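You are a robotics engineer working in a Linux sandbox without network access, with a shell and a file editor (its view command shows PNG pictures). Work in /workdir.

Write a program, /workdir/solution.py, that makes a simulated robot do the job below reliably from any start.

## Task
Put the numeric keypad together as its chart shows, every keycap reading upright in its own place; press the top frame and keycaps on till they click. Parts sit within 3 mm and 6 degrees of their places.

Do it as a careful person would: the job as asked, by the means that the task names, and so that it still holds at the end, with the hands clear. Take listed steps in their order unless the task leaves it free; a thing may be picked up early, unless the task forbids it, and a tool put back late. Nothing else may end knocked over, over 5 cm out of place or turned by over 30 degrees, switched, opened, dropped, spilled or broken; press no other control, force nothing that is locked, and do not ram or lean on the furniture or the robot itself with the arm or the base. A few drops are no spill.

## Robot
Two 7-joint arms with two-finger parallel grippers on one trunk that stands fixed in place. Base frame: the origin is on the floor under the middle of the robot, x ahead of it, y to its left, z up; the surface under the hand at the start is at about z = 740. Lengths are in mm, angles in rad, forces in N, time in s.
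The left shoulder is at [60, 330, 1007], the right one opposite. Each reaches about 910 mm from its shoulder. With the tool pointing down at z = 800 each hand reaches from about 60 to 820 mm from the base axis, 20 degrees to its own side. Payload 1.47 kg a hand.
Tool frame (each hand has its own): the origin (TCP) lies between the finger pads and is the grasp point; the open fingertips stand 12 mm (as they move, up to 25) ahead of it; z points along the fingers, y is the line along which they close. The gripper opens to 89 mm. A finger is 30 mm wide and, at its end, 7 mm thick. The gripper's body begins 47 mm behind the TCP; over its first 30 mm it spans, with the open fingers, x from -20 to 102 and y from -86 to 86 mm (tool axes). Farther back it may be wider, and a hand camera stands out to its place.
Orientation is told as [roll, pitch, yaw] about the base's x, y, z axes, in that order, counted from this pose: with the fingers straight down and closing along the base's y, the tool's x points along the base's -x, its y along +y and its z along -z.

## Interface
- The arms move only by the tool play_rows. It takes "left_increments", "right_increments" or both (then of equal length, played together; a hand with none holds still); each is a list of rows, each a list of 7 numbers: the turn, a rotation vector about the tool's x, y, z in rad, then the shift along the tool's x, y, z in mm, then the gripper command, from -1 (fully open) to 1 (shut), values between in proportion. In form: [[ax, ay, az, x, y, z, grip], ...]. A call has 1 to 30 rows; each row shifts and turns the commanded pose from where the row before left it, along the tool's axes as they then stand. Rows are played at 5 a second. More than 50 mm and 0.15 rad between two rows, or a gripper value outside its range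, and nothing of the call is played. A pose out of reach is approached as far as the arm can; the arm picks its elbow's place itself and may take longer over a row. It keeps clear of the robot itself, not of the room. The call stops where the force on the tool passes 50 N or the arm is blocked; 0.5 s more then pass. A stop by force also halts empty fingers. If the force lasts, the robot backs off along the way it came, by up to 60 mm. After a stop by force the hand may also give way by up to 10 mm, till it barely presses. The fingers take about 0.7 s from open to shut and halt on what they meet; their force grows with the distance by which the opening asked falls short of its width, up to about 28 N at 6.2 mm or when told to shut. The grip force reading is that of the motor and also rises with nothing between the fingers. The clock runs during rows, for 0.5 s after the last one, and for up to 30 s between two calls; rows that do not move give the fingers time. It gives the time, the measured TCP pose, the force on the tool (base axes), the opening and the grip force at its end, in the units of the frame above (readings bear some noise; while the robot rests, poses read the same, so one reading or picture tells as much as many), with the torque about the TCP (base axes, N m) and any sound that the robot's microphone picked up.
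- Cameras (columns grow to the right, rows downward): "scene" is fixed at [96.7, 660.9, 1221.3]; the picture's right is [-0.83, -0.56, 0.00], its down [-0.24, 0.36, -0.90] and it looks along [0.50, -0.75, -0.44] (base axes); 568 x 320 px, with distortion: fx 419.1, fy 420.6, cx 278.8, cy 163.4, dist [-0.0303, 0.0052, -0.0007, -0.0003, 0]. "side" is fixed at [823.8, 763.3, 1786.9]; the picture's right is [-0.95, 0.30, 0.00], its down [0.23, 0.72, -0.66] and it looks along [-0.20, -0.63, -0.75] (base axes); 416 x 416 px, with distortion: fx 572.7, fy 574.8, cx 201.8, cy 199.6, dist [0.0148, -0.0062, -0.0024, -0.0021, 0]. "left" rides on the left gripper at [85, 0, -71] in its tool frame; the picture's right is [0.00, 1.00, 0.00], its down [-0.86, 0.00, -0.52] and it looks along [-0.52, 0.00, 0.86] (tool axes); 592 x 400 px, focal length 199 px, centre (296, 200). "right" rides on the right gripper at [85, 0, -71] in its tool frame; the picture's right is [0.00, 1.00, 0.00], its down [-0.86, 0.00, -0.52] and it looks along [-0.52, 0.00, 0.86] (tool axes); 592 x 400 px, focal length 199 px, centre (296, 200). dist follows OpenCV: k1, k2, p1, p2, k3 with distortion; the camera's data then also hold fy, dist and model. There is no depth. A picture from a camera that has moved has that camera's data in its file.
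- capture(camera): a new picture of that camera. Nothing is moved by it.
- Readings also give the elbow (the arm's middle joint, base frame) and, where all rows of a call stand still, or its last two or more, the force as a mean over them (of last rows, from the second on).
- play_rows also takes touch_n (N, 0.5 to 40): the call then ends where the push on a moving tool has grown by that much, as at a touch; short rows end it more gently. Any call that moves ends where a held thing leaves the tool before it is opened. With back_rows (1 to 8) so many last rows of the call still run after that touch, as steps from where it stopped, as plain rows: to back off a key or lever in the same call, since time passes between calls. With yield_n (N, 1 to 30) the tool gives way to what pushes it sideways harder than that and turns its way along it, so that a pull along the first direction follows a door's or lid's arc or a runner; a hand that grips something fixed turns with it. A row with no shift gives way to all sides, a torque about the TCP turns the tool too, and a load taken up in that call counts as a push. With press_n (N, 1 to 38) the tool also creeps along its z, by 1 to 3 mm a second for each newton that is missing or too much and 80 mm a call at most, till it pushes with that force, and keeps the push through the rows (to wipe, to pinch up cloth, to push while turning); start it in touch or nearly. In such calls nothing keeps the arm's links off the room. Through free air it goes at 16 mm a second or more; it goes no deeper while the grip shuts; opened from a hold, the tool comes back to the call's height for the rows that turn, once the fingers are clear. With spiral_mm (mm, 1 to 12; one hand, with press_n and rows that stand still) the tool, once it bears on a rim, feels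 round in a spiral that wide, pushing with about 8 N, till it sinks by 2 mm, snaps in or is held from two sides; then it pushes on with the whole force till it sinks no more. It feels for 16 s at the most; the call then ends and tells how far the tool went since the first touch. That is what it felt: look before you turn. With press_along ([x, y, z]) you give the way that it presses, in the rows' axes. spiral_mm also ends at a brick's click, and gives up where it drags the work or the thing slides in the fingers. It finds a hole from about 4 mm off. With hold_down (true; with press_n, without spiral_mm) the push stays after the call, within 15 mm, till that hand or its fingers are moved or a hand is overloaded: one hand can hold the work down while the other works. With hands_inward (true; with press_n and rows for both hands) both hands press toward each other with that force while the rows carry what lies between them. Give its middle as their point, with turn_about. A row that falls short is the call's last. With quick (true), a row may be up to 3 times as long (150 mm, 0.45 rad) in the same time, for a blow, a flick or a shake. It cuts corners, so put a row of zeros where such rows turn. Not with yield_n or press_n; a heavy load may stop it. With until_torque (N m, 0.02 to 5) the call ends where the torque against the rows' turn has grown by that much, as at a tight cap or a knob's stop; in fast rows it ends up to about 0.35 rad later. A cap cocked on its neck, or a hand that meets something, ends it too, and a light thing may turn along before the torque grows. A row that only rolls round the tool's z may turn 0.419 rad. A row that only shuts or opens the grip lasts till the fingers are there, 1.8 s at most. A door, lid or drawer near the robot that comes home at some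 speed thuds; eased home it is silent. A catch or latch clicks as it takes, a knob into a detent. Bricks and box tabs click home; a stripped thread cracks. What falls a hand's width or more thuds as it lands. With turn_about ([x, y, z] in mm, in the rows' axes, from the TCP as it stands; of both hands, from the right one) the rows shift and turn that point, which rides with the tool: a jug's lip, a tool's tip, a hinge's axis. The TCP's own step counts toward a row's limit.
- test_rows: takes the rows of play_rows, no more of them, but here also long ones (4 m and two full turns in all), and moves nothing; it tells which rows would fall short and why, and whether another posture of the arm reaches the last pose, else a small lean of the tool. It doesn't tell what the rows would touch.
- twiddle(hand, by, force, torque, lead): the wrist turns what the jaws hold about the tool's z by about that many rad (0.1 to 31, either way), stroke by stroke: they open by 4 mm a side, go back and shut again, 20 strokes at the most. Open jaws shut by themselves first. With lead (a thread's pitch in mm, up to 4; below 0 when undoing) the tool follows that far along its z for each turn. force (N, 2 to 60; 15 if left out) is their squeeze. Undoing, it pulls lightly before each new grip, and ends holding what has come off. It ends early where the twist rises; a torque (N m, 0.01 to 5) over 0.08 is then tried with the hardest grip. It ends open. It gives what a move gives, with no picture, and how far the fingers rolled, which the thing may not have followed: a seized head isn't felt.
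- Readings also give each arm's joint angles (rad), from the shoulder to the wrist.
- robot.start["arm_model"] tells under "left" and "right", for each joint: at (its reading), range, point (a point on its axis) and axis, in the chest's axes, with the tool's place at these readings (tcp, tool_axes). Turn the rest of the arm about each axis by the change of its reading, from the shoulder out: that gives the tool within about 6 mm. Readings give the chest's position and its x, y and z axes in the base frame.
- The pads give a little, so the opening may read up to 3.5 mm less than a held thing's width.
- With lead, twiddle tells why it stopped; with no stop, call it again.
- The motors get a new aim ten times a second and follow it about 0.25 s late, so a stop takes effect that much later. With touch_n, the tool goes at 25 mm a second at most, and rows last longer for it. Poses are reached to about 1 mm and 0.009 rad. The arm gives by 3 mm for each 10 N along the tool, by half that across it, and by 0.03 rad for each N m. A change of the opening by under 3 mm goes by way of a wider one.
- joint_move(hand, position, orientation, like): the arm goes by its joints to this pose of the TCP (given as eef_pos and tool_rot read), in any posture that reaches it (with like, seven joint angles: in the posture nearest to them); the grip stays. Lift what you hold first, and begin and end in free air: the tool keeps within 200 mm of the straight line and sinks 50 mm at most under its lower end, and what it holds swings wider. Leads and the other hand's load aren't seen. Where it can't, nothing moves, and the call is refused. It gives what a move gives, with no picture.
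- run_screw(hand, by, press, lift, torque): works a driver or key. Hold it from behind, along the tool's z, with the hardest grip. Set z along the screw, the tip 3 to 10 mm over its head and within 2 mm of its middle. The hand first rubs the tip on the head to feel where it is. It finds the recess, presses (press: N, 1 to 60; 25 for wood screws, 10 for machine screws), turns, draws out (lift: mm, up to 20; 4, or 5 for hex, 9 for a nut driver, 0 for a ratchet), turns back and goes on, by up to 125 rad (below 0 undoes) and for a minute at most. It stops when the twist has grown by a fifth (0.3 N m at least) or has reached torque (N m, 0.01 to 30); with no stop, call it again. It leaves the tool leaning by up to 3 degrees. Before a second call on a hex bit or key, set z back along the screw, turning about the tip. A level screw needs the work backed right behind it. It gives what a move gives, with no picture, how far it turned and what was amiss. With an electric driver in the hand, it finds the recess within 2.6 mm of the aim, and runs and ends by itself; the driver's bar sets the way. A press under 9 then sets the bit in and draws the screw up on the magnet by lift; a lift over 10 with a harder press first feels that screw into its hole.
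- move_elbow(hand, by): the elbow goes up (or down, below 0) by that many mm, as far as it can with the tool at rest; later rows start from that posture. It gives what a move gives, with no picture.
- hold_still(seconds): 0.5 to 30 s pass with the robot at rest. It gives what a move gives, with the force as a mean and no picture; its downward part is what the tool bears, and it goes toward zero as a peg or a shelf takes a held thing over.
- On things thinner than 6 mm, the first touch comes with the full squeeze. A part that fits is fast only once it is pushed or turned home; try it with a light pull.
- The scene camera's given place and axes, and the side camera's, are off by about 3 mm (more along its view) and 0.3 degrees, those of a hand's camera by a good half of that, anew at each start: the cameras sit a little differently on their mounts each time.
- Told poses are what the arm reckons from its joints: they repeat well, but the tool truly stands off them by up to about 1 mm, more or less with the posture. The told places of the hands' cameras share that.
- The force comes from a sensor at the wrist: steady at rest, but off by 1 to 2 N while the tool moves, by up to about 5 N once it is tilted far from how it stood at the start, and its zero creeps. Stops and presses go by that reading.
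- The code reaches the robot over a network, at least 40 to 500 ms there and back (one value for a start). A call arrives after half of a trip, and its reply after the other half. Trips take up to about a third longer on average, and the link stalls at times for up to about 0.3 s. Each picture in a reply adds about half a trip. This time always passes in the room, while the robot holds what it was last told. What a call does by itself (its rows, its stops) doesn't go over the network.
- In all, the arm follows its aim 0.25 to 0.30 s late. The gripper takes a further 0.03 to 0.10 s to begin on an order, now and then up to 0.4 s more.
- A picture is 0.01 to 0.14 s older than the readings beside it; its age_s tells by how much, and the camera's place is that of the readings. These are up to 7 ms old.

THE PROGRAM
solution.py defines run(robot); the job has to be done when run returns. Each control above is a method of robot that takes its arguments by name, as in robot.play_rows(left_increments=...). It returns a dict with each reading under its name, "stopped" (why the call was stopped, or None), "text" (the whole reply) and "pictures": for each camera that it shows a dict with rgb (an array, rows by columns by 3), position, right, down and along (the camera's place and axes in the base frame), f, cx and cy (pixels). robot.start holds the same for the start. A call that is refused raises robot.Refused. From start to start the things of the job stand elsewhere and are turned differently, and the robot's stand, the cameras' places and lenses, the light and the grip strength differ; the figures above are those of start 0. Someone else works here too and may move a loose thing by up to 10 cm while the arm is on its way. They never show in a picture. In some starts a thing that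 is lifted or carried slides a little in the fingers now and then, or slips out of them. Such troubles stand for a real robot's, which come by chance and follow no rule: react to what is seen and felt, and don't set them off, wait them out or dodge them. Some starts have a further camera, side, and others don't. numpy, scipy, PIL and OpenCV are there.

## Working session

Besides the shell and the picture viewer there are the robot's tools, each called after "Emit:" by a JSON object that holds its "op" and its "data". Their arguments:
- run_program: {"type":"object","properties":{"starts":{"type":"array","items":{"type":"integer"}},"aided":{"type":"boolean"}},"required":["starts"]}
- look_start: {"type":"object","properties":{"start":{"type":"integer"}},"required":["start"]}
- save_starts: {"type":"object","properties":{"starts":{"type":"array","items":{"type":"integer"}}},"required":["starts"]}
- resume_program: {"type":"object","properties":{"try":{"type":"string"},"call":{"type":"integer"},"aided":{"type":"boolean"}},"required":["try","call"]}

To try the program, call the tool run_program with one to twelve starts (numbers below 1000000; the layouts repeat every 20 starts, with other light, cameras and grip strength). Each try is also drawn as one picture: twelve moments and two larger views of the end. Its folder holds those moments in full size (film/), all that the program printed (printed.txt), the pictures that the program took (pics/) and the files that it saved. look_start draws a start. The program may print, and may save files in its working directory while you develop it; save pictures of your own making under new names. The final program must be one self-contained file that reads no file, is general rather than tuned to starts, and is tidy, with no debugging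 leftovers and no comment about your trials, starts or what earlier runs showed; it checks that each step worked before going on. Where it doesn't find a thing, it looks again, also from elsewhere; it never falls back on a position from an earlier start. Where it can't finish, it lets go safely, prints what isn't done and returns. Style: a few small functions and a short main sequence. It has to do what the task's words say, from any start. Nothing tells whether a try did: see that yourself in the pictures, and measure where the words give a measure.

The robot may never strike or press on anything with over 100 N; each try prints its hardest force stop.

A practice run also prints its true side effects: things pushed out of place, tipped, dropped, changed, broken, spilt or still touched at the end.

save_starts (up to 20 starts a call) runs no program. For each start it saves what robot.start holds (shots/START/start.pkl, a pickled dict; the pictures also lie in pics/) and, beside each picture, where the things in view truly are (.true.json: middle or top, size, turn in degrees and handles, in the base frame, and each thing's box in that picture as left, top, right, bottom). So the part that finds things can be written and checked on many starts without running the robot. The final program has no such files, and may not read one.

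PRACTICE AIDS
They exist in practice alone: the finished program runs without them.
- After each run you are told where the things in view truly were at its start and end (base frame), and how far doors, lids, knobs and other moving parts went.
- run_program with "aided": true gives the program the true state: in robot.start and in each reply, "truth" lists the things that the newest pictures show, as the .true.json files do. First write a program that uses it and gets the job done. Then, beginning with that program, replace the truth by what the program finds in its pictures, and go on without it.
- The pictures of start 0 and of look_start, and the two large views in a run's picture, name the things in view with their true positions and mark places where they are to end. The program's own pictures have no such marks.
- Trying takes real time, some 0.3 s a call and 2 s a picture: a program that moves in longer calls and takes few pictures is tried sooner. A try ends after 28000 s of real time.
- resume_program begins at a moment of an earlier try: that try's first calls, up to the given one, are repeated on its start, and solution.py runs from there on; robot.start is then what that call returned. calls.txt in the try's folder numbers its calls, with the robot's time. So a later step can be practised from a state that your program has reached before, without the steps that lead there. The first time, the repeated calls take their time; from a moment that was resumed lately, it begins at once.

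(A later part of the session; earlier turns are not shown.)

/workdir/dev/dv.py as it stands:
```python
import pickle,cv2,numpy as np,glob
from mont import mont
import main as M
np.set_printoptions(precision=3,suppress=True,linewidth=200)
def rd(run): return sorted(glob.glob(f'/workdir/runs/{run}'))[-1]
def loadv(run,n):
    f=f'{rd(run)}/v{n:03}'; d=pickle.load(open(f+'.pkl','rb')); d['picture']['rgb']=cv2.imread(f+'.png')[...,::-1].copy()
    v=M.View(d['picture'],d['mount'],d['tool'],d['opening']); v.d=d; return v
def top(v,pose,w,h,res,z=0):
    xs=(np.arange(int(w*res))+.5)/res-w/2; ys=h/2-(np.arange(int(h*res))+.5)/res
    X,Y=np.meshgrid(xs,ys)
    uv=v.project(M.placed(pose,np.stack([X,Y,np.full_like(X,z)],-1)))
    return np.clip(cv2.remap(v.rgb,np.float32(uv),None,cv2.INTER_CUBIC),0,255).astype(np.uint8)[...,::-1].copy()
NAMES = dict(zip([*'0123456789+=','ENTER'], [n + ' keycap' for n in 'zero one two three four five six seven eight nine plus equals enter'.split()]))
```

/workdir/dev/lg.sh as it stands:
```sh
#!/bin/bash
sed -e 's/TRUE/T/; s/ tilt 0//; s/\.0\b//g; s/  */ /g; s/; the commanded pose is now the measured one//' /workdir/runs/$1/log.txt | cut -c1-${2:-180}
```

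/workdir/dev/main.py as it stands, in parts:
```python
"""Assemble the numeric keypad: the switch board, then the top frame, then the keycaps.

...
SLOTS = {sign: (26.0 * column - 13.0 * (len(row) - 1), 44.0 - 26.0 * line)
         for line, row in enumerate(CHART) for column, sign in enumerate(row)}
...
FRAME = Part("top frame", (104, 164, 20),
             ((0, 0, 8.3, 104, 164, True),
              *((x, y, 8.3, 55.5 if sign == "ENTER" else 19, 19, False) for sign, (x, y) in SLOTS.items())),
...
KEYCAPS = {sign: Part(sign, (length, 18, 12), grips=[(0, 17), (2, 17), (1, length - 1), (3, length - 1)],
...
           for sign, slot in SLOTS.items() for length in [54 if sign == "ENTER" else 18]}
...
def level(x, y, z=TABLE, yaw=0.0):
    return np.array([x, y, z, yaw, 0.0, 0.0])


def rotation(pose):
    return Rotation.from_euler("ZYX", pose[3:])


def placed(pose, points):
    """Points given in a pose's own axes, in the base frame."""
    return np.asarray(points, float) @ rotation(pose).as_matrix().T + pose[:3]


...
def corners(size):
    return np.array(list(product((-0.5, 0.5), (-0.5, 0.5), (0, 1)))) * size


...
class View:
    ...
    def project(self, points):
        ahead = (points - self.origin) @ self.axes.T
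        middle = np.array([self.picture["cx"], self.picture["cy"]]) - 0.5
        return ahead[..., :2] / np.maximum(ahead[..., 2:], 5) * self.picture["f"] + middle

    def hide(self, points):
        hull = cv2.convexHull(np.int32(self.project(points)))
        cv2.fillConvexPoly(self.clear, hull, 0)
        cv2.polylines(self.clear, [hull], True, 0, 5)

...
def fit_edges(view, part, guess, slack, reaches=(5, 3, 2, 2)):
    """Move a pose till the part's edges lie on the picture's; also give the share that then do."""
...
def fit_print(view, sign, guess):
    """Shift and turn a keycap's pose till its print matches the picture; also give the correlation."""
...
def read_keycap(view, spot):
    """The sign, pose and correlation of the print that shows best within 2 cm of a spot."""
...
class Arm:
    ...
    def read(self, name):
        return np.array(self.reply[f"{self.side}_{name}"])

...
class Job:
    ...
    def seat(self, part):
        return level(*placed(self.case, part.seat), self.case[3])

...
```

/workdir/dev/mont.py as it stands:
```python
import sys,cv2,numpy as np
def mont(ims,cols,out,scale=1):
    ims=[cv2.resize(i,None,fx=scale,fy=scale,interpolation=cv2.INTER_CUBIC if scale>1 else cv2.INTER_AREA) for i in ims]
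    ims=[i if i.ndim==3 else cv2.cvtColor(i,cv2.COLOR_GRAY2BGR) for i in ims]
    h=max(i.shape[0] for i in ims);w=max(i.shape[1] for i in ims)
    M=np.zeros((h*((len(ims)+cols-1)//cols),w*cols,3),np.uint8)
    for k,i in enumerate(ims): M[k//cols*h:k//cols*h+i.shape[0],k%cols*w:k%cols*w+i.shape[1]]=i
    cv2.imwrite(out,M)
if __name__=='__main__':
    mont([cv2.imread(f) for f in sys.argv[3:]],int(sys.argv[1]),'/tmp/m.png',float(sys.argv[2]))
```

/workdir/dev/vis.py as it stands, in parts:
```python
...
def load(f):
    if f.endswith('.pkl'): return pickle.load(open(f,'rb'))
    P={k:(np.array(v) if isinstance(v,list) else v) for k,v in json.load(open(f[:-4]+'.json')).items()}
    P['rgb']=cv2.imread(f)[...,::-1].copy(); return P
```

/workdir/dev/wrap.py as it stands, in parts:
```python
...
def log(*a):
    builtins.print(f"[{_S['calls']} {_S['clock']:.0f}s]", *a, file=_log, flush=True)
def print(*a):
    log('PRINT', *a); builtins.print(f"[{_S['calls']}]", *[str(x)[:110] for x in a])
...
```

View /tmp/m.png

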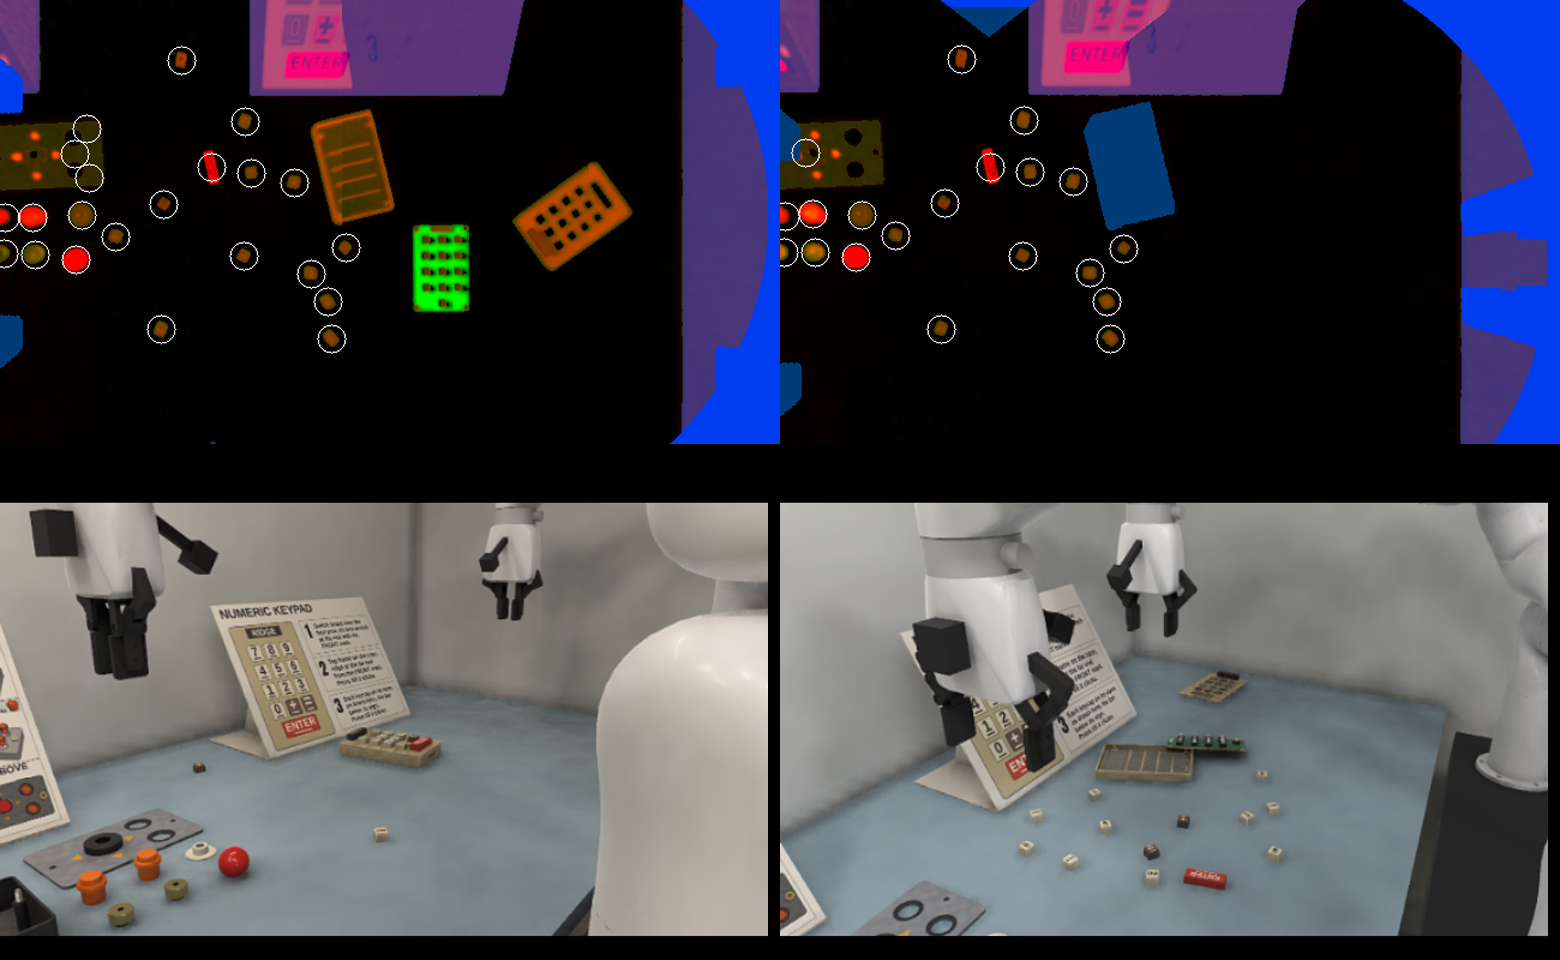

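```bash
cd /workdir/dev; ./lg.sh 014_start6 | grep -E "read .. \[8"; cat > t8.py <<'E'
from dv import *; import sys
run=sys.argv[1]
F=pickle.load(open(rd(run)+'/fits.pkl','rb')); ims=[]
L=open(rd(run)+'/log.txt').read().split('\n'); done=[]
for i,l in enumerate(L):
    if ' edges ' in l and 'top frame' in l and ',75' in l:
        n=int(l.split()[3]); ins=[x for x in L[i:] if ' insert ' in x][0].split(); sg=ins[3]; h=float(ins[4])
        v=loadv(run,n); f=[f for f in F if f[1]==n and f[0]=='edges'][0]; pf=f[3]
        tool=v.d['tool']; held=M.level(*tool[:2],780,pf[3]); v.hide(M.placed(held,M.corners(M.KEYCAPS[sg].size)))
        for s in done: v.hide(M.placed(M.level(*M.placed(pf,[*M.SLOTS[s],6]),pf[3]),M.corners(M.KEYCAPS[s].size)))
        ST=M.FRAME._replace(faces=tuple((x,y,10,5.6,5.6,True) for s,(x,y) in M.SLOTS.items() if s not in done),mix=(.3,.4,.3))
        ps,sc=M.fit_edges(v,ST,pf,(1,1,.1,.003,.001,.001),(2,1.5,1.5))
        R=M.rotation(pf).inv(); seat=M.placed(pf,[*M.SLOTS[sg],0])
        for q in range(1):
            hp,hs=M.fit_print(v,sg,held)
        print(n,sg,'h %.1f'%h,'stems-frame',R.apply((ps-pf)[:3])[:2].round(2),'%.2f'%sc,'print-tool(case axes)',R.apply((hp-held)[:3])[:2].round(2),'(tool)',M.rotation(tool).inv().apply((hp-held)[:3])[:2].round(2),'%.2f'%hs,'true-tool',R.apply(v.d['truth'][NAMES[sg]]['centre']-held[:3]-[0,0,6]).round(1),v.d['opening'])
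        im=top(v,M.level(*seat[:2],764,tool[3]+np.pi/2),80,60,4.5); cv2.drawMarker(im,(180,135),(0,0,255),0,12); cv2.putText(im,f'{n} {sg} {h:.1f}',(5,20),0,.6,(0,255,255)); ims.append(np.uint8(np.clip(im*1.4,0,255)))
        if h<2: done.append(sg)
mont(ims,5,'/tmp/m.png')
E
python3 t8.py 014_start6; python3 t8.py 014_start0
```

```text
[510 728s] read 69 [841.92 137.11 740. ] -> 7 (860.4,128.6,740|0,0,0) 0.500 T [683, -111, 767] -76
45 2 h -0.3 stems-frame [-0.26 -0.49] 0.87 print-tool(case axes) [1.05 0.31] (tool) [1.05 0.32] 0.90 true-tool [-0.8  0.5  1. ] 16.8
47 0 h -0.3 stems-frame [ 0.39 -0.61] 0.97 print-tool(case axes) [ 0.21 -0.44] (tool) [0.44 0.21] 0.86 true-tool [-0.3  0.6  0. ] 17.2
49 6 h 0.4 stems-frame [-0.23 -0.78] 1.00 print-tool(case axes) [0.03 0.41] (tool) [-0.41  0.03] 0.79 true-tool [-1.1  0.9  0. ] 16.8
51 5 h -0.5 stems-frame [ 0.34 -0.6 ] 0.83 print-tool(case axes) [0.54 0.19] (tool) [0.54 0.19] 0.91 true-tool [-0.6  0.3  0. ] 16.8
53 3 h 0.7 stems-frame [-0.37 -0.66] 1.00 print-tool(case axes) [-0.02 -0.94] (tool) [ 0.94 -0.02] 0.79 true-tool [-1.  -1.2 -1. ] 16.8
55 7 h 0.3 stems-frame [-0.53 -0.51] 0.96 print-tool(case axes) [-0.34  0.67] (tool) [0.67 0.34] 0.76 true-tool [-0.5  0.2  1. ] 16.8
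57 1 h 0.2 stems-frame [-0.06 -0.51] 1.00 print-tool(case axes) [0.77 0.02] (tool) [0.77 0.02] 0.91 true-tool [-0.5  0.6  0. ] 16.8
59 4 h 0.4 stems-frame [ 0.3 -0.7] 0.83 print-tool(case axes) [ 0.02 -0.21] (tool) [0.21 0.02] 0.74 true-tool [-0.7  0.7  0. ] 16.8
73 ENTER h 1.2 stems-frame [0.98 0.05] 1.00 print-tool(case axes) [1.74 0.25] (tool) [1.74 0.25] 0.72 true-tool [-0.1  0.2  0. ] 16.3
75 = h 0.4 stems-frame [ 0.96 -0.64] 1.00 print-tool(case axes) [0.82 0.19] (tool) [0.82 0.19] 0.94 true-tool [ 0.1  0.3 -0. ] 16.8
77 8 h 3.6 stems-frame [0.11 0.03] 1.00 print-tool(case axes) [0.   0.01] (tool) [ 0.01 -0.  ] 0.25 true-tool [-0.8  1.7  1. ] 16.8
79 9 h 0.4 stems-frame [-0.07  0.  ] 0.00 print-tool(case axes) [ 0.11 -1.31] (tool) [1.31 0.11] 0.75 true-tool [-0.6 -0.6 -0. ] 16.8
19 + h 4.6 stems-frame [ 0.22 -0.3 ] 0.94 print-tool(case axes) [ 0.48 -0.47] (tool) [0.47 0.47] 0.89 true-tool [ 0.9 -0.   1. ] 16.8
21 7 h 0.0 stems-frame [-0.02  0.38] 0.89 print-tool(case axes) [-0.34 -0.09] (tool) [-0.09  0.34] 0.75 true-tool [-0.3 -0.9  0. ] 17.1
23 3 h -0.2 stems-frame [ 0.74 -0.47] 0.89 print-tool(case axes) [-0.44  0.24] (tool) [-0.44  0.24] 0.80 true-tool [-0.9 -0.4 -1. ] 16.8
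25 2 h -0.1 stems-frame [ 0.96 -0.53] 0.83 print-tool(case axes) [0.74 0.16] (tool) [0.74 0.16] 0.81 true-tool [-0.6  0.1  1. ] 17.1
27 1 h -0.8 stems-frame [ 0.35 -0.93] 0.88 print-tool(case axes) [ 0.25 -1.19] (tool) [1.19 0.26] 0.64 true-tool [ 1.  -0.9  1. ] 17.1
29 ENTER h 0.0 stems-frame [0.82 0.37] 0.79 print-tool(case axes) [0.98 0.07] (tool) [0.98 0.07] 0.76 true-tool [ 0.6  0.5 -0. ] 16.8
31 4 h -0.2 stems-frame [ 0.4  -0.77] 0.91 print-tool(case axes) [0.2  0.72] (tool) [-0.72  0.2 ] 0.69 true-tool [0.7 0.2 0. ] 16.8
41 9 h 3.4 stems-frame [0.47 0.  ] 0.00 print-tool(case axes) [0.07 2.72] (tool) [-2.72  0.08] 0.77 true-tool [ 1.   0.8 -2. ] 16.8
46 0 h 0.4 stems-frame [0.89 0.93] 1.00 print-tool(case axes) [-0.19  0.2 ] (tool) [-0.19  0.2 ] 0.85 true-tool [-0.7  0.5 -0. ] 16.8
48 = h -1.3 stems-frame [ 0.92 -0.29] 0.75 print-tool(case axes) [0.69 0.41] (tool) [0.68 0.41] 0.96 true-tool [0.8 0.2 0. ] 16.8
54 + h -0.2 stems-frame [ 0.14 -0.45] 0.88 print-tool(case axes) [ 0.44 -0.49] (tool) [0.49 0.44] 0.88 true-tool [ 0.1 -0.9  1. ] 16.8
56 5 h 0.0 stems-frame [-0.35 -0.24] 0.90 print-tool(case axes) [-1.53 -0.43] (tool) [1.52 0.44] 0.76 true-tool [-0.  -0.5  1. ] 17.1
58 8 h 3.5 stems-frame [0. 0.] 0.00 print-tool(case axes) [0.27 1.21] (tool) [-1.21  0.27] 0.58 true-tool [ 1.2  1.  -0. ] 16.8
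61 9 h 4.6 stems-frame [0. 0.] 0.00 print-tool(case axes) [0.29 1.37] (tool) [-1.37  0.3 ] 0.83 true-tool [ 0.3  1.8 -0. ] 16.8
68 8 h -0.1 stems-frame [ 0.26 -0.25] 0.12 print-tool(case axes) [ 0.28 -0.87] (tool) [0.87 0.28] 0.67 true-tool [ 0.4 -0.8  1. ] 16.8
71 9 h -1.7 stems-frame [0. 0.] 0.00 print-tool(case axes) [0.25 0.75] (tool) [-0.74  0.25] 0.77 true-tool [0.5 0.3 0. ] 17.1
```

View /tmp/m.png

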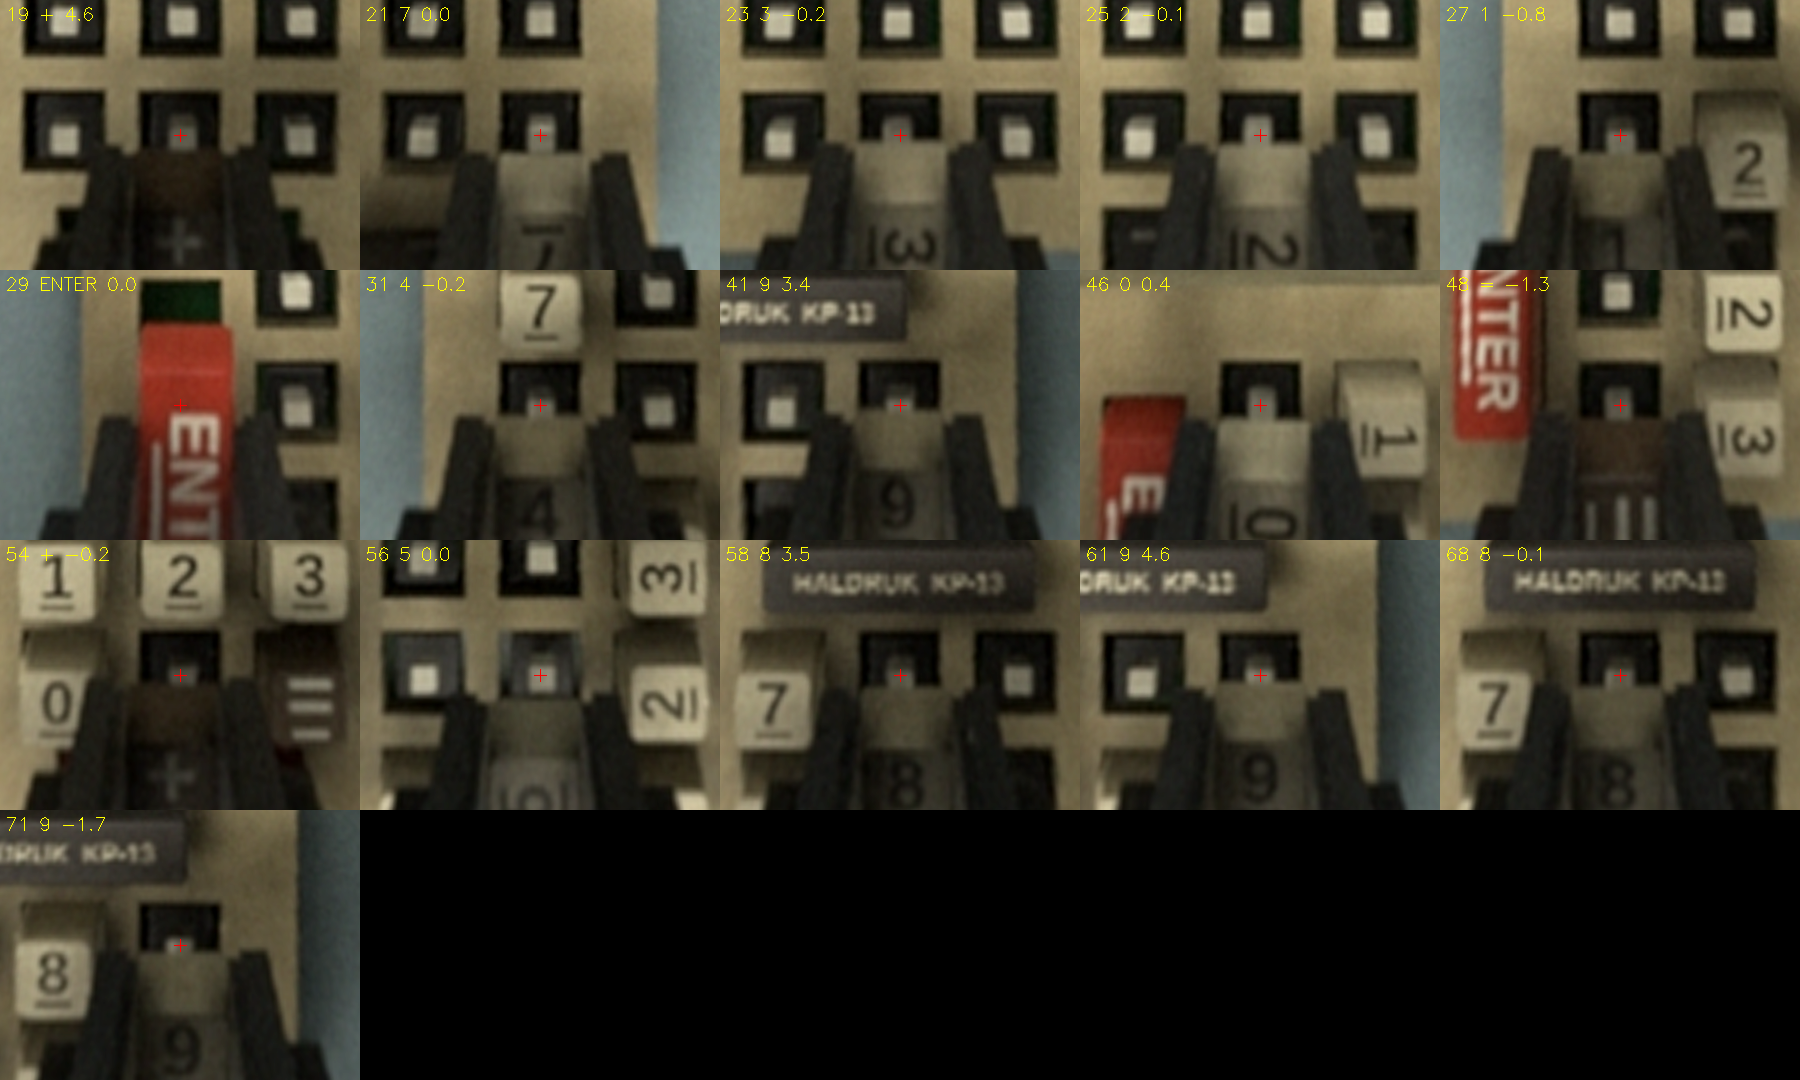

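```bash
cd /workdir/dev; python3 - <<'E'
from dv import *
v=loadv('014_start6',69); print(v.d['tool'], v.project(np.array([831,136,752.])))
print(M.fit_print(v,'+',M.level(831,136,740,np.radians(75))))
print(M.read_keycap(v,np.array([833,136,740.])))
E
python3 mont.py 2 1.3 ../runs/014_start6/v069.png ../runs/014_start0/v064.png
```

```text
[728.298 179.204 815.909   2.719   0.      0.   ] [288.58  18.59]
(array([830.698, 137.809, 740.   ,   1.305,   0.   ,   0.   ]), np.float64(0.970455634584792))
('1', array([838.363, 116.908, 740.   ,   4.398,   0.   ,   0.   ]), np.float64(0.5000001416689571))
```

View /tmp/m.png

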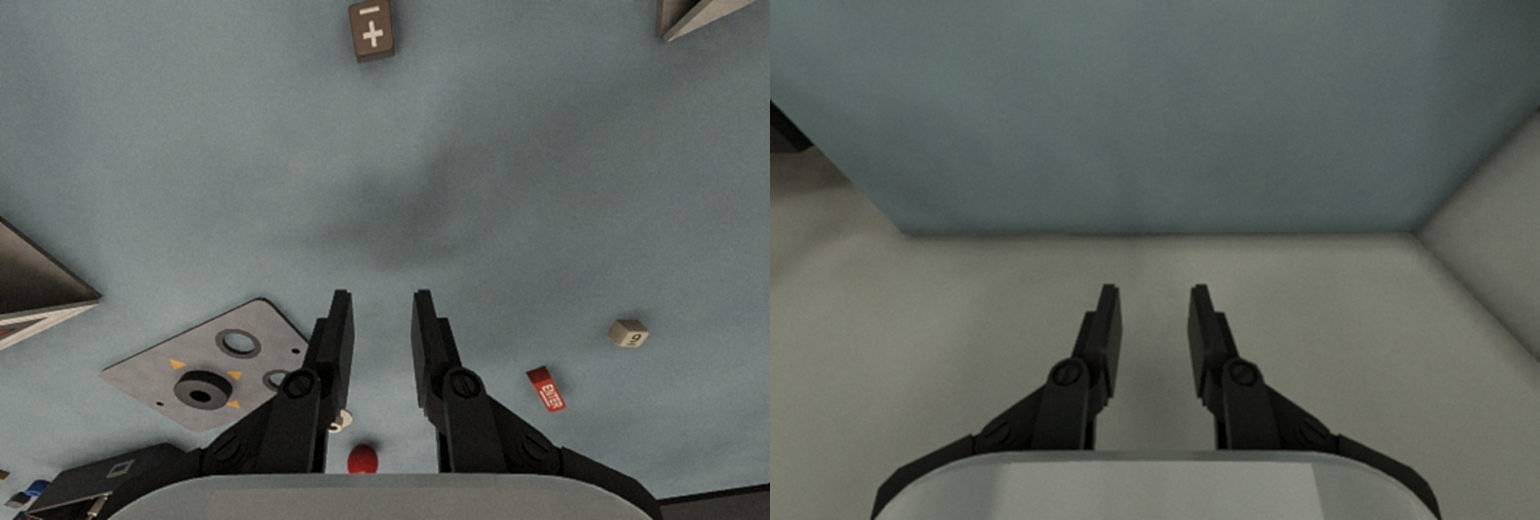

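```bash
cd /workdir/dev; wc -l main.py wrap.py; sed -n 1,380p main.py
```

```text
  736 main.py
   67 wrap.py
  803 total
"""Assemble the numeric keypad: the switch board, then the top frame, then the keycaps.

The hand cameras map the table and measure each part, and the right hand fits it. A part that
this hand cannot take straight to its place is first set down on a free spot by the nearer hand.
A pose is [x, y, z, yaw, pitch, roll]. A part's pose is that of the middle of its foot, with its
y axis pointing from the FRONT end to the ridge end.
"""
from collections import namedtuple
from functools import cache
from itertools import product

import cv2
import numpy as np
from scipy import ndimage
from scipy.optimize import least_squares
from scipy.spatial.transform import Rotation

TABLE = 740.0
CARRY = 40.0        # height of a carried part's foot over the table
CHART_SLOPE = 0.55  # the chart leans back by so many mm for each mm of height
DOWN = np.diag([-1.0, 1.0, -1.0])
UP = np.array([0.0, 0.0, 1.0, 0.0, 0.0, 0.0])
SHOULDER = {"left": np.array([60.0, 330.0, 1007.0]), "right": np.array([60.0, -330.0, 1007.0])}

# ---------------------------------------------------------------- the parts

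CHART = ["789", "456", "123", "0+=", ["ENTER"]]
SLOTS = {sign: (26.0 * column - 13.0 * (len(row) - 1), 44.0 - 26.0 * line)
         for line, row in enumerate(CHART) for column, sign in enumerate(row)}

# The print on each keycap, as strokes: thickness, then x, y, x, y, ... in mm.
BAR = [1.1, -3.0, -4.85, 3.0, -4.85]
STROKES = {
    "0": [BAR, [1.3, 0, 5.1, 1.5, 4.5, 2.1, 2.7, 2.1, 0.1, 1.5, -1.7, 0, -2.3, -1.5, -1.7, -2.1, 0.1,
                -2.1, 2.7, -1.5, 4.5, 0, 5.1]],
    "1": [BAR, [1.3, -2.0, 3.9, 0.3, 5.2, 0.4, -2.2], [1.2, -2.0, -2.2, 2.5, -2.2]],
    "2": [BAR, [1.3, -2.1, 3.8, -1.4, 4.9, 0, 5.2, 1.5, 4.8, 2.1, 3.5, 1.5, 2, -1.5, -0.7, -2.2, -2.2, 2.3, -2.2]],
    "3": [BAR, [1.3, -2.1, 3.9, -1.3, 4.9, 0, 5.2, 1.5, 4.8, 2, 3.5, 1.4, 2.2, -0.4, 1.65, 1.5, 1.2,
                2.2, -0.3, 1.6, -1.8, 0, -2.2, -1.5, -1.9, -2.2, -0.9]],
    "4": [BAR, [1.3, 1.5, -2.2, 1.5, 5.2, 1.0, 5.2, -2.5, -0.4, 2.7, -0.4]],
    "5": [BAR, [1.3, 1.9, 5.1, -1.8, 5.1, -2.1, 1.9, 0, 2.2, 1.5, 1.8, 2.2, 0.1, 1.5, -1.8, 0, -2.2,
                -1.5, -1.9, -2.3, -1]],
    "6": [BAR, [1.3, 2, 4.2, 1.2, 5, 0, 5.2, -1.5, 4.3, -2.1, 2, -2, -0.4, -1.3, -1.8, 0, -2.2,
                1.5, -1.8, 2.2, 0, 1.5, 1.7, 0, 2.1, -2, 1]],
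    "7": [BAR, [1.3, -2.2, 5.2, 2.3, 5.2, 0.4, 2, -0.5, -0.3, -0.7, -2.2]],
    "8": [BAR, [1.3, 0, 1.65, 1.5, 2.2, 2, 3.5, 1.4, 4.8, 0, 5.2, -1.4, 4.8, -2, 3.5, -1.5, 2.2, 1.6, 1.1,
                2.2, -0.4, 1.5, -1.9, 0, -2.3, -1.5, -1.9, -2.2, -0.4, -1.6, 1.1, 0, 1.65]],
    "9": [BAR, [1.3, -2, -1.3, -1.2, -2.1, 0, -2.3, 1.5, -1.4, 2.1, 0.9, 2, 3.3, 1.3, 4.7, 0, 5.1,
                -1.5, 4.7, -2.2, 2.9, -1.5, 1.2, 0, 0.8, 2, 1.9]],
    "+": [[1.2, -3.1, -5.2, 3.1, -5.2], [1.9, -3.1, 1.8, 3.1, 1.8], [1.9, 0, -1.3, 0, 4.9]],
    "=": [[1.2, -3.1, -4.9, 3.1, -4.9], [2.0, -3.4, 0.4, 3.4, 0.4], [2.0, -3.4, 4.9, 3.4, 4.9]],
    "ENTER": [[1.5, -13.2, -4.9, 13.2, -4.9], [1.6, -10.2, -1.8, -10.2, 5, -5, -1.8, -5, 5],
              [1.6, -12.8, 5, -17.9, 5, -17.9, 1.7, -13.2, 1.7, -17.9, 1.7, -17.9, -1.7, -12.6, -1.7],
              [1.6, 9.9, 4.9, 4.9, 4.9, 4.9, 1.6, 9.6, 1.6, 4.9, 1.6, 4.9, -1.8, 10.2, -1.8],
              [1.6, -2.5, 4.9, 2.8, 4.9, 0.2, 4.9, 0.2, -1.8],
              [1.6, 12.6, -1.9, 12.6, 4.8, 17, 4.7, 18.2, 3, 17, 1.3, 13, 1.2, 16, 1.2, 18.3, -2]],
}

# faces: level rectangles (x, y, z, width, length, lighter than their surroundings), outermost first
# mix: the weights of red, green and blue that show their edges
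# tints: how much warmer and greener than the table the outermost face and the other ones are
# grips: (quarter turns of the hand, width between the jaws); hold: where the fingertips go
# seat: the part's place in the case; clicks: whether it has to be pressed home
Part = namedtuple("Part", "name size faces mix tints grips hold seat clicks",
                  defaults=[None] * 5 + [(0, 0, 0), False])
RIM = Part("case rim", (104, 164, 18), ((0, 0, 18, 104, 164, True), (0, 0, 18, 98.2, 158.4, False)), (1, 0, -0.8))
CASE = RIM._replace(name="case", tints=((0.4, 0), (0.25, 0)),
                    faces=RIM.faces + tuple((0, y, 12.2, 76, 3.9, True) for y in (31, 5, -21, -47)))
BOARD = Part("switch board", (92, 144, 13),
             ((0, 0, 2, 91.9, 143.9, False), *((x, y + 4, 13, 5.6, 5.6, True) for x, y in SLOTS.values())),
             (1, 0, -0.2), ((0.05, 0.3), (0.25, 0)), [(1, 66), (3, 66)], (0, 9, 3.3), (0, -4, 12))
FILLED_CASE = RIM._replace(name="case with the board", tints=((0.4, 0), (0.1, 0.3)),
                           faces=RIM.faces + tuple((x, y, 25, 5.6, 5.6, True) for x, y in SLOTS.values()))
FRAME = Part("top frame", (104, 164, 20),
             ((0, 0, 8.3, 104, 164, True),
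              *((x, y, 8.3, 55.5 if sign == "ENTER" else 19, 19, False) for sign, (x, y) in SLOTS.items())),
             (1, 0, -0.2), ((0.48, 0), (0.15, 0)), [(0, 14), (2, 14)], (0, 71, 10.5), (0, 0, 15), True)
KEYCAPS = {sign: Part(sign, (length, 18, 12), grips=[(0, 17), (2, 17), (1, length - 1), (3, length - 1)],
                      hold=(0, 0, 5.8), seat=(*slot, 21), clicks=True)
           for sign, slot in SLOTS.items() for length in [54 if sign == "ENTER" else 18]}


class Setback(Exception):
    """A step did not work; the caller looks again and repeats it."""


# ---------------------------------------------------------------- geometry

def wrap(angle):
    return (angle + np.pi) % (2 * np.pi) - np.pi


def level(x, y, z=TABLE, yaw=0.0):
    return np.array([x, y, z, yaw, 0.0, 0.0])


def rotation(pose):
    return Rotation.from_euler("ZYX", pose[3:])


def placed(pose, points):
    """Points given in a pose's own axes, in the base frame."""
    return np.asarray(points, float) @ rotation(pose).as_matrix().T + pose[:3]


def carried(pose, start, end):
    """Where `pose` ends up if it rides along with a thing that goes from `start` to `end`."""
    turn = rotation(end) * rotation(start).inv()
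    return np.r_[end[:3] + turn.apply(pose[:3] - start[:3]), (turn * rotation(pose)).as_euler("ZYX")]


def lattice(xs, ys, z):
    return np.stack(np.meshgrid(xs, ys, [z], indexing="ij"), -1)[:, :, 0]


def corners(size):
    return np.array(list(product((-0.5, 0.5), (-0.5, 0.5), (0, 1)))) * size


def finger_length(opening):
    """How far the fingertips stand ahead of the TCP."""
    return np.interp(opening, [18, 30, 45, 66, 76, 89], [24.9, 24.6, 23.5, 19.7, 16.9, 12.1])


def grasp_pose(part, pose, grip, lean=0.0):
    """The tool pose that brings the lowest bit of the fingertips to the part's holding point."""
    quarters, width = grip
    tool = np.r_[placed(pose, part.hold), pose[3] + quarters * np.pi / 2, lean, 0.0]
    if lean:
        tool[2] -= 2.5 * (part.name in KEYCAPS)
    tool[:3] = placed(tool, [9 * np.sign(lean) * -1, 0, finger_length(width)])
    return tool


# ---------------------------------------------------------------- seeing

def camera_axes(picture):
    return np.array([picture[axis] for axis in ("right", "down", "along")])


class View:
    """A picture from a hand camera, with what hides the table in it masked out."""

    def __init__(self, picture, mount, tool, opening):
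        self.picture, self.rgb = picture, np.float32(picture["rgb"])
        self.remount(mount)
        self.clear = np.ones(self.rgb.shape[:2], np.float32)
        self.clear[335:] = 0
        for side, (low, high, thick) in product((-1, 1), [(-finger_length(opening), 32, 12), (18, 50, 70)]):
            across = side * (opening / 2 + np.array([0, thick]))
            self.hide(placed(tool, list(product((-17, 17), across, (low, high)))))
        logs = np.log(cv2.GaussianBlur(self.rgb, (0, 0), 1.0) + 8)
        tints = logs @ np.float32([[1, -0.5], [0, 1], [-1, -0.5]])
        seen = tints[self.clear > 0]
        bluest = seen[seen[:, 0] < np.percentile(seen[:, 0], 10) + 0.05]
        self.tints = tints - np.median(bluest, axis=0)

    def remount(self, mount):
        """Correct the told camera place by a shift and a turn in the camera's own axes."""
        told = camera_axes(self.picture)
        self.axes = Rotation.from_rotvec(mount[3:]).as_matrix() @ told
        self.origin = self.picture["position"] + mount[:3] @ told

    def project(self, points):
        ahead = (points - self.origin) @ self.axes.T
        middle = np.array([self.picture["cx"], self.picture["cy"]]) - 0.5
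        return ahead[..., :2] / np.maximum(ahead[..., 2:], 5) * self.picture["f"] + middle

    def hide(self, points):
        hull = cv2.convexHull(np.int32(self.project(points)))
        cv2.fillConvexPoly(self.clear, hull, 0)
        cv2.polylines(self.clear, [hull], True, 0, 5)

    def sample(self, image, points):
        return cv2.remap(image, np.float32(self.project(points)), None, cv2.INTER_LINEAR)

    def grey(self, mix, blur):
        return cv2.GaussianBlur(self.rgb @ np.float32(mix), (0, 0), blur)


@cache
def edge_points(faces):
    """Points along the edges of the faces, and their normals, which point to the darker side."""
    rows = []
    for (x, y, z, *size, light), axis, side in product(faces, (0, 1), (-1, 1)):
        half = size[1 - axis] / 2 - np.clip(size[1 - axis] / 6, 1.8, 6)
        out, along = np.eye(3)[axis] * side, np.eye(3)[1 - axis]
        rows += [[np.array([x, y, z]) + out * size[axis] / 2 + along * step, out if light else -out]
                 for step in np.linspace(-half, half, int(half / 2) + 2)]
    return np.moveaxis(rows, 1, 0)


def fit_edges(view, part, guess, slack, reaches=(5, 3, 2, 2)):
    """Move a pose till the part's edges lie on the picture's; also give the share that then do."""
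    points, normals = edge_points(part.faces)
    grey, pose = view.grey(part.mix, 0.7), guess
    for reach in reaches:
        at = view.project(placed(pose, points))
        along = view.project(placed(pose, points + 0.1 * np.cross(normals, UP[:3]))) - at
        across = along[:, ::-1] * [1, -1] / (np.linalg.norm(along, axis=1, keepdims=True) + 1e-9)
        steps = np.arange(-reach - 0.6, reach + 0.61, 0.2)
        lines = np.float32(at[:, None] + across[:, None] * steps[:, None])
        shades = cv2.remap(grey, lines, None, cv2.INTER_CUBIC)
        drops = shades[:, :-6] - shades[:, 6:]
        seen = cv2.remap(view.clear, lines, None, cv2.INTER_NEAREST).all(1)
        found, edge = seen & (drops.max(1) > 2.5), at + across * steps[drops.argmax(1) + 3, None]

        def misses(trial):
            return ((view.project(placed(trial, points)) - edge) * across).sum(1)

        def errors(trial):
            miss = misses(trial)[found] * 5 / reach
            return np.r_[np.sign(miss) * np.sqrt(np.log1p(miss ** 2)), (trial - guess) / slack]
        pose = least_squares(errors, pose, x_scale=slack, max_nfev=10).x
    hits = found & (abs(misses(pose)) < 1)
    return pose, min(hits[way].sum() / max(seen[way].sum(), 8) for way in (normals[:, 0] != 0, normals[:, 1] != 0))


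def locate_part(view, part, guess):
    """Search round a rough pose of the case, board or frame, either way round, and fit the best."""
    points, normals = edge_points(part.faces)
    grey, fits = view.grey(part.mix, 1.2), []
    shifts = lattice(np.arange(-14, 15, 2), np.arange(-14, 15, 2), 0).reshape(-1, 1, 3)
    for flip in (0, np.pi):
        trials = []
        for turn in np.arange(-0.12, 0.13, 0.03):
            pose = guess + [0, 0, 0, flip + turn, 0, 0]
            light, dark = (placed(pose, points + side * normals) + shifts for side in (-1.2, 1.2))
            seen = view.sample(view.clear, light) * view.sample(view.clear, dark)
            votes = (np.tanh((view.sample(grey, light) - view.sample(grey, dark)) / 10) * seen).sum(1)
            trials.append((pose + np.r_[shifts[votes.argmax(), 0], 0, 0, 0], votes.max()))
        fits.append(fit_edges(view, part, best(trials)[0], (5, 5, 5, 0.1, 0.1, 0.1), (7, 5, 3, 2, 2)))
    return best(fits)


def best(scored):
    return max(scored, key=lambda entry: entry[-1])


@cache
def printed(sign):
    """Points on a keycap's top, half a mm apart, and how light its print makes them."""
    half = 22 if sign == "ENTER" else 6
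    points = lattice(np.arange(-half, half + 0.1, 0.5), np.arange(-6.5, 6.6, 0.5), 12)
    canvas = np.zeros((200, 600), np.float32)
    for thickness, *path in STROKES[sign]:
        line = np.rint(np.reshape(path, (-1, 2)) * 10 + [300, 100]).astype(np.int32)
        cv2.polylines(canvas, [line], False, -1 if sign.isdigit() else 1, round(thickness * 10))
    canvas = cv2.GaussianBlur(canvas, (0, 0), 5)
    return points, cv2.remap(canvas, np.float32(points[..., :2] * 10 + [300, 100]), None, cv2.INTER_LINEAR)


def fit_print(view, sign, guess):
    """Shift and turn a keycap's pose till its print matches the picture; also give the correlation."""
    points, shades = printed(sign)
    grey = np.float64(view.grey((0.2, 0.6, 0.2), 0.5))
    slopes = np.linalg.qr(points.reshape(-1, 3))[0]

    def pattern(values):
        values = values.ravel() - slopes @ (values.ravel() @ slopes)
        return values / (np.linalg.norm(values) + 1e-6)

    def moved(by):
        return guess + [by[0], by[1], 0, by[2] / 10, 0, 0]

    def errors(by):
        pixels = view.project(placed(moved(by), points.reshape(-1, 3)))
        return pattern(ndimage.map_coordinates(grey, pixels.T[::-1], order=1)) - pattern(shades)
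    result = least_squares(errors, np.zeros(3), max_nfev=15)
    return moved(result.x), 1 - result.cost


def read_keycap(view, spot):
    """The sign, pose and correlation of the print that shows best within 2 cm of a spot."""
    area = lattice(np.arange(-42, 42.1, 0.5), np.arange(-26.5, 26.6, 0.5), 12)
    grey, trials = view.grey((0.2, 0.6, 0.2), 0.5), []
    for yaw in np.radians(np.arange(0, 360, 6)):
        pose = level(*spot[:3], yaw)
        patch = view.sample(grey, placed(pose, area))
        for sign in STROKES:
            match = cv2.matchTemplate(patch if sign == "ENTER" else patch[32:-32], printed(sign)[1], cv2.TM_CCOEFF_NORMED)
            _, score, _, (column, row) = cv2.minMaxLoc(match)
            trials.append((sign, level(*placed(pose, [row / 2 - 20, column / 2 - 20, 0]), yaw), score))
    trials.sort(key=lambda trial: -trial[-1])
    return best([(sign, *fit_print(view, sign, pose)) for sign, pose, _ in trials[:12]])


def solve_mount(views, poses):
    """How the camera sits on the hand, from the case as seen from several sides, and the misfit in mm."""
    box = corners(CASE.size)
    sights = [(placed(pose, box) - view.origin) @ view.axes.T for view, pose in zip(views, poses)]

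    def errors(unknown):
        case = placed(level(*unknown[6:8], TABLE, unknown[8]), box)
        for view in views:
            view.remount(unknown[:6])
        gaps = [sight @ view.axes + view.origin - case for view, sight in zip(views, sights)]
        return np.r_[unknown[:6] / [5, 5, 8, 0.006, 0.006, 0.006], np.ravel(gaps)]
    result = least_squares(errors, np.r_[np.zeros(6), poses[0][[0, 1, 3]]], x_scale="jac")
    return result.x[:6], level(*result.x[6:8], TABLE, result.x[8]), result.fun[6:].std()


class TableMap:
    """The table from above in cells of 2 mm: what lies on it, and where the chart and walls stand."""
    CELLS = lattice(np.arange(200, 940, 2.0), np.arange(-860, 440, 2.0), TABLE)

    def __init__(self, views):
        self.views, layers = views, []
        for view in views:
            rays = self.CELLS - view.origin
            seen = (view.sample(view.clear, self.CELLS) > 0.99) & (np.linalg.norm(rays, axis=2) < -2 * rays[..., 2])
            layers.append(np.where(seen[..., None], view.sample(view.tints, self.CELLS), 9))
        tints = np.min(layers, axis=0)
        self.busy, self.seen = tints.max(2) > 0.1, tints[..., 0] < 9
        self.tints = np.float32(np.where(self.seen[..., None], tints, 0))
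        self.tall = ndimage.grey_opening(np.pad(self.busy, 100, "edge"), 100)[100:-100, 100:-100]
        self.gap = 2 * (ndimage.distance_transform_edt(~self.tall) - ndimage.distance_transform_edt(self.tall))

    def clearance(self, points):
        """How far the nearest of these points is from the chart and the walls."""
        cells = (points - self.CELLS[0, 0]) / 2
        cells[:, 0] -= CHART_SLOPE * cells[:, 2]
        return ndimage.map_coordinates(self.gap, cells.T[:2], order=1, mode="nearest").min()

    def colour_match(self, part, yaw):
        """For each cell, how well the colours round it agree with the part at this yaw."""
        own = placed(level(0, 0, 0, -yaw), lattice(np.arange(-104, 105, 2), np.arange(-104, 105, 2), 0))[..., :2]
        template = np.zeros(own.shape, np.float32)
        for index, (x, y, _, width, length, _) in enumerate(part.faces):
            template[(abs(own - [x, y]) < [width / 2, length / 2]).all(2)] = part.tints[index > 0]
        inside = np.float32((abs(own) < np.array(part.size[:2]) / 2 + 10).all(2))
        power = cv2.filter2D((self.tints ** 2).sum(2) + np.float32(self.tall) / 20, -1, inside) + 10
        match = sum(cv2.filter2D(self.tints[..., i], -1, template[..., i]) for i in (0, 1))
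        return match / np.sqrt(power * (template ** 2).sum())

    def rough_pose(self, part):
        """Of the three places whose colours suit the part best, the pose where its edges show best."""
        yaws, fits = np.radians(np.arange(0, 360, 8)), []
        match = np.array([self.colour_match(part, yaw) for yaw in yaws])
        for _ in range(3):
            turn, *cell = np.unravel_index(match.argmax(), match.shape)
            spot = self.CELLS[tuple(cell)]
            match[:, np.linalg.norm(self.CELLS - spot, axis=2) < 100] = 0
            nearest = sorted(self.views, key=lambda view: np.linalg.norm(view.origin - spot))[:2]
            fits += [locate_part(view, part, level(*spot, yaws[turn])) for view in nearest]
        pose, _ = best(fits)
        return level(*pose[:2], TABLE, pose[3])

    def small_things(self):
        """The middles of all patches of about a keycap's size."""
        things = self.busy & self.seen
        labels, count = ndimage.label(ndimage.grey_opening(things & ~ndimage.grey_opening(things, 17), 5))
        patches = [labels == label for label in range(1, count + 1)]
        return [self.CELLS[patch].mean(0) for patch in patches if patch.sum() < 500 and self.gap[patch].mean() > 6]

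    def claim_spot(self, part, near, sides):
        """A free spot for the part within easy reach of the given arms; it then counts as taken."""
        radius = np.hypot(*part.size[:2]) / 2
        merit = np.minimum(2 * ndimage.distance_transform_edt(~self.busy), radius + 35)
        merit -= 0.02 * np.linalg.norm(self.CELLS - near[:3], axis=2)
        for side in sides:
            distance = np.linalg.norm((self.CELLS - SHOULDER[side])[..., :2], axis=2)
            merit[(abs(distance - 500) > 150) | (self.CELLS[..., 0] < 250 + radius) | (self.gap < 140)] = -np.inf
        spot = self.CELLS.reshape(-1, 3)[merit.argmax()]
        self.busy |= np.linalg.norm(self.CELLS - spot, axis=2) < radius
        return spot


# ---------------------------------------------------------------- moving

class Arm:
    """One arm. `aim` is its commanded pose, with the yaw counted on along the wrist's range."""

    def __init__(self, robot, side):
        self.robot, self.side, self.reply = robot, side, robot.start
        self.mount, self.camera_offsets = np.zeros(6), []
        self.grip, self.load, self.clicked = -1.0, [], False
        self.outward = 1 if side == "left" else -1
        self.aim = level(*self.read("eef_pos"))
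        self.aim[3] = self.bearing(self.aim) + np.pi + self.outward * self.read("joint angles")[6]
```

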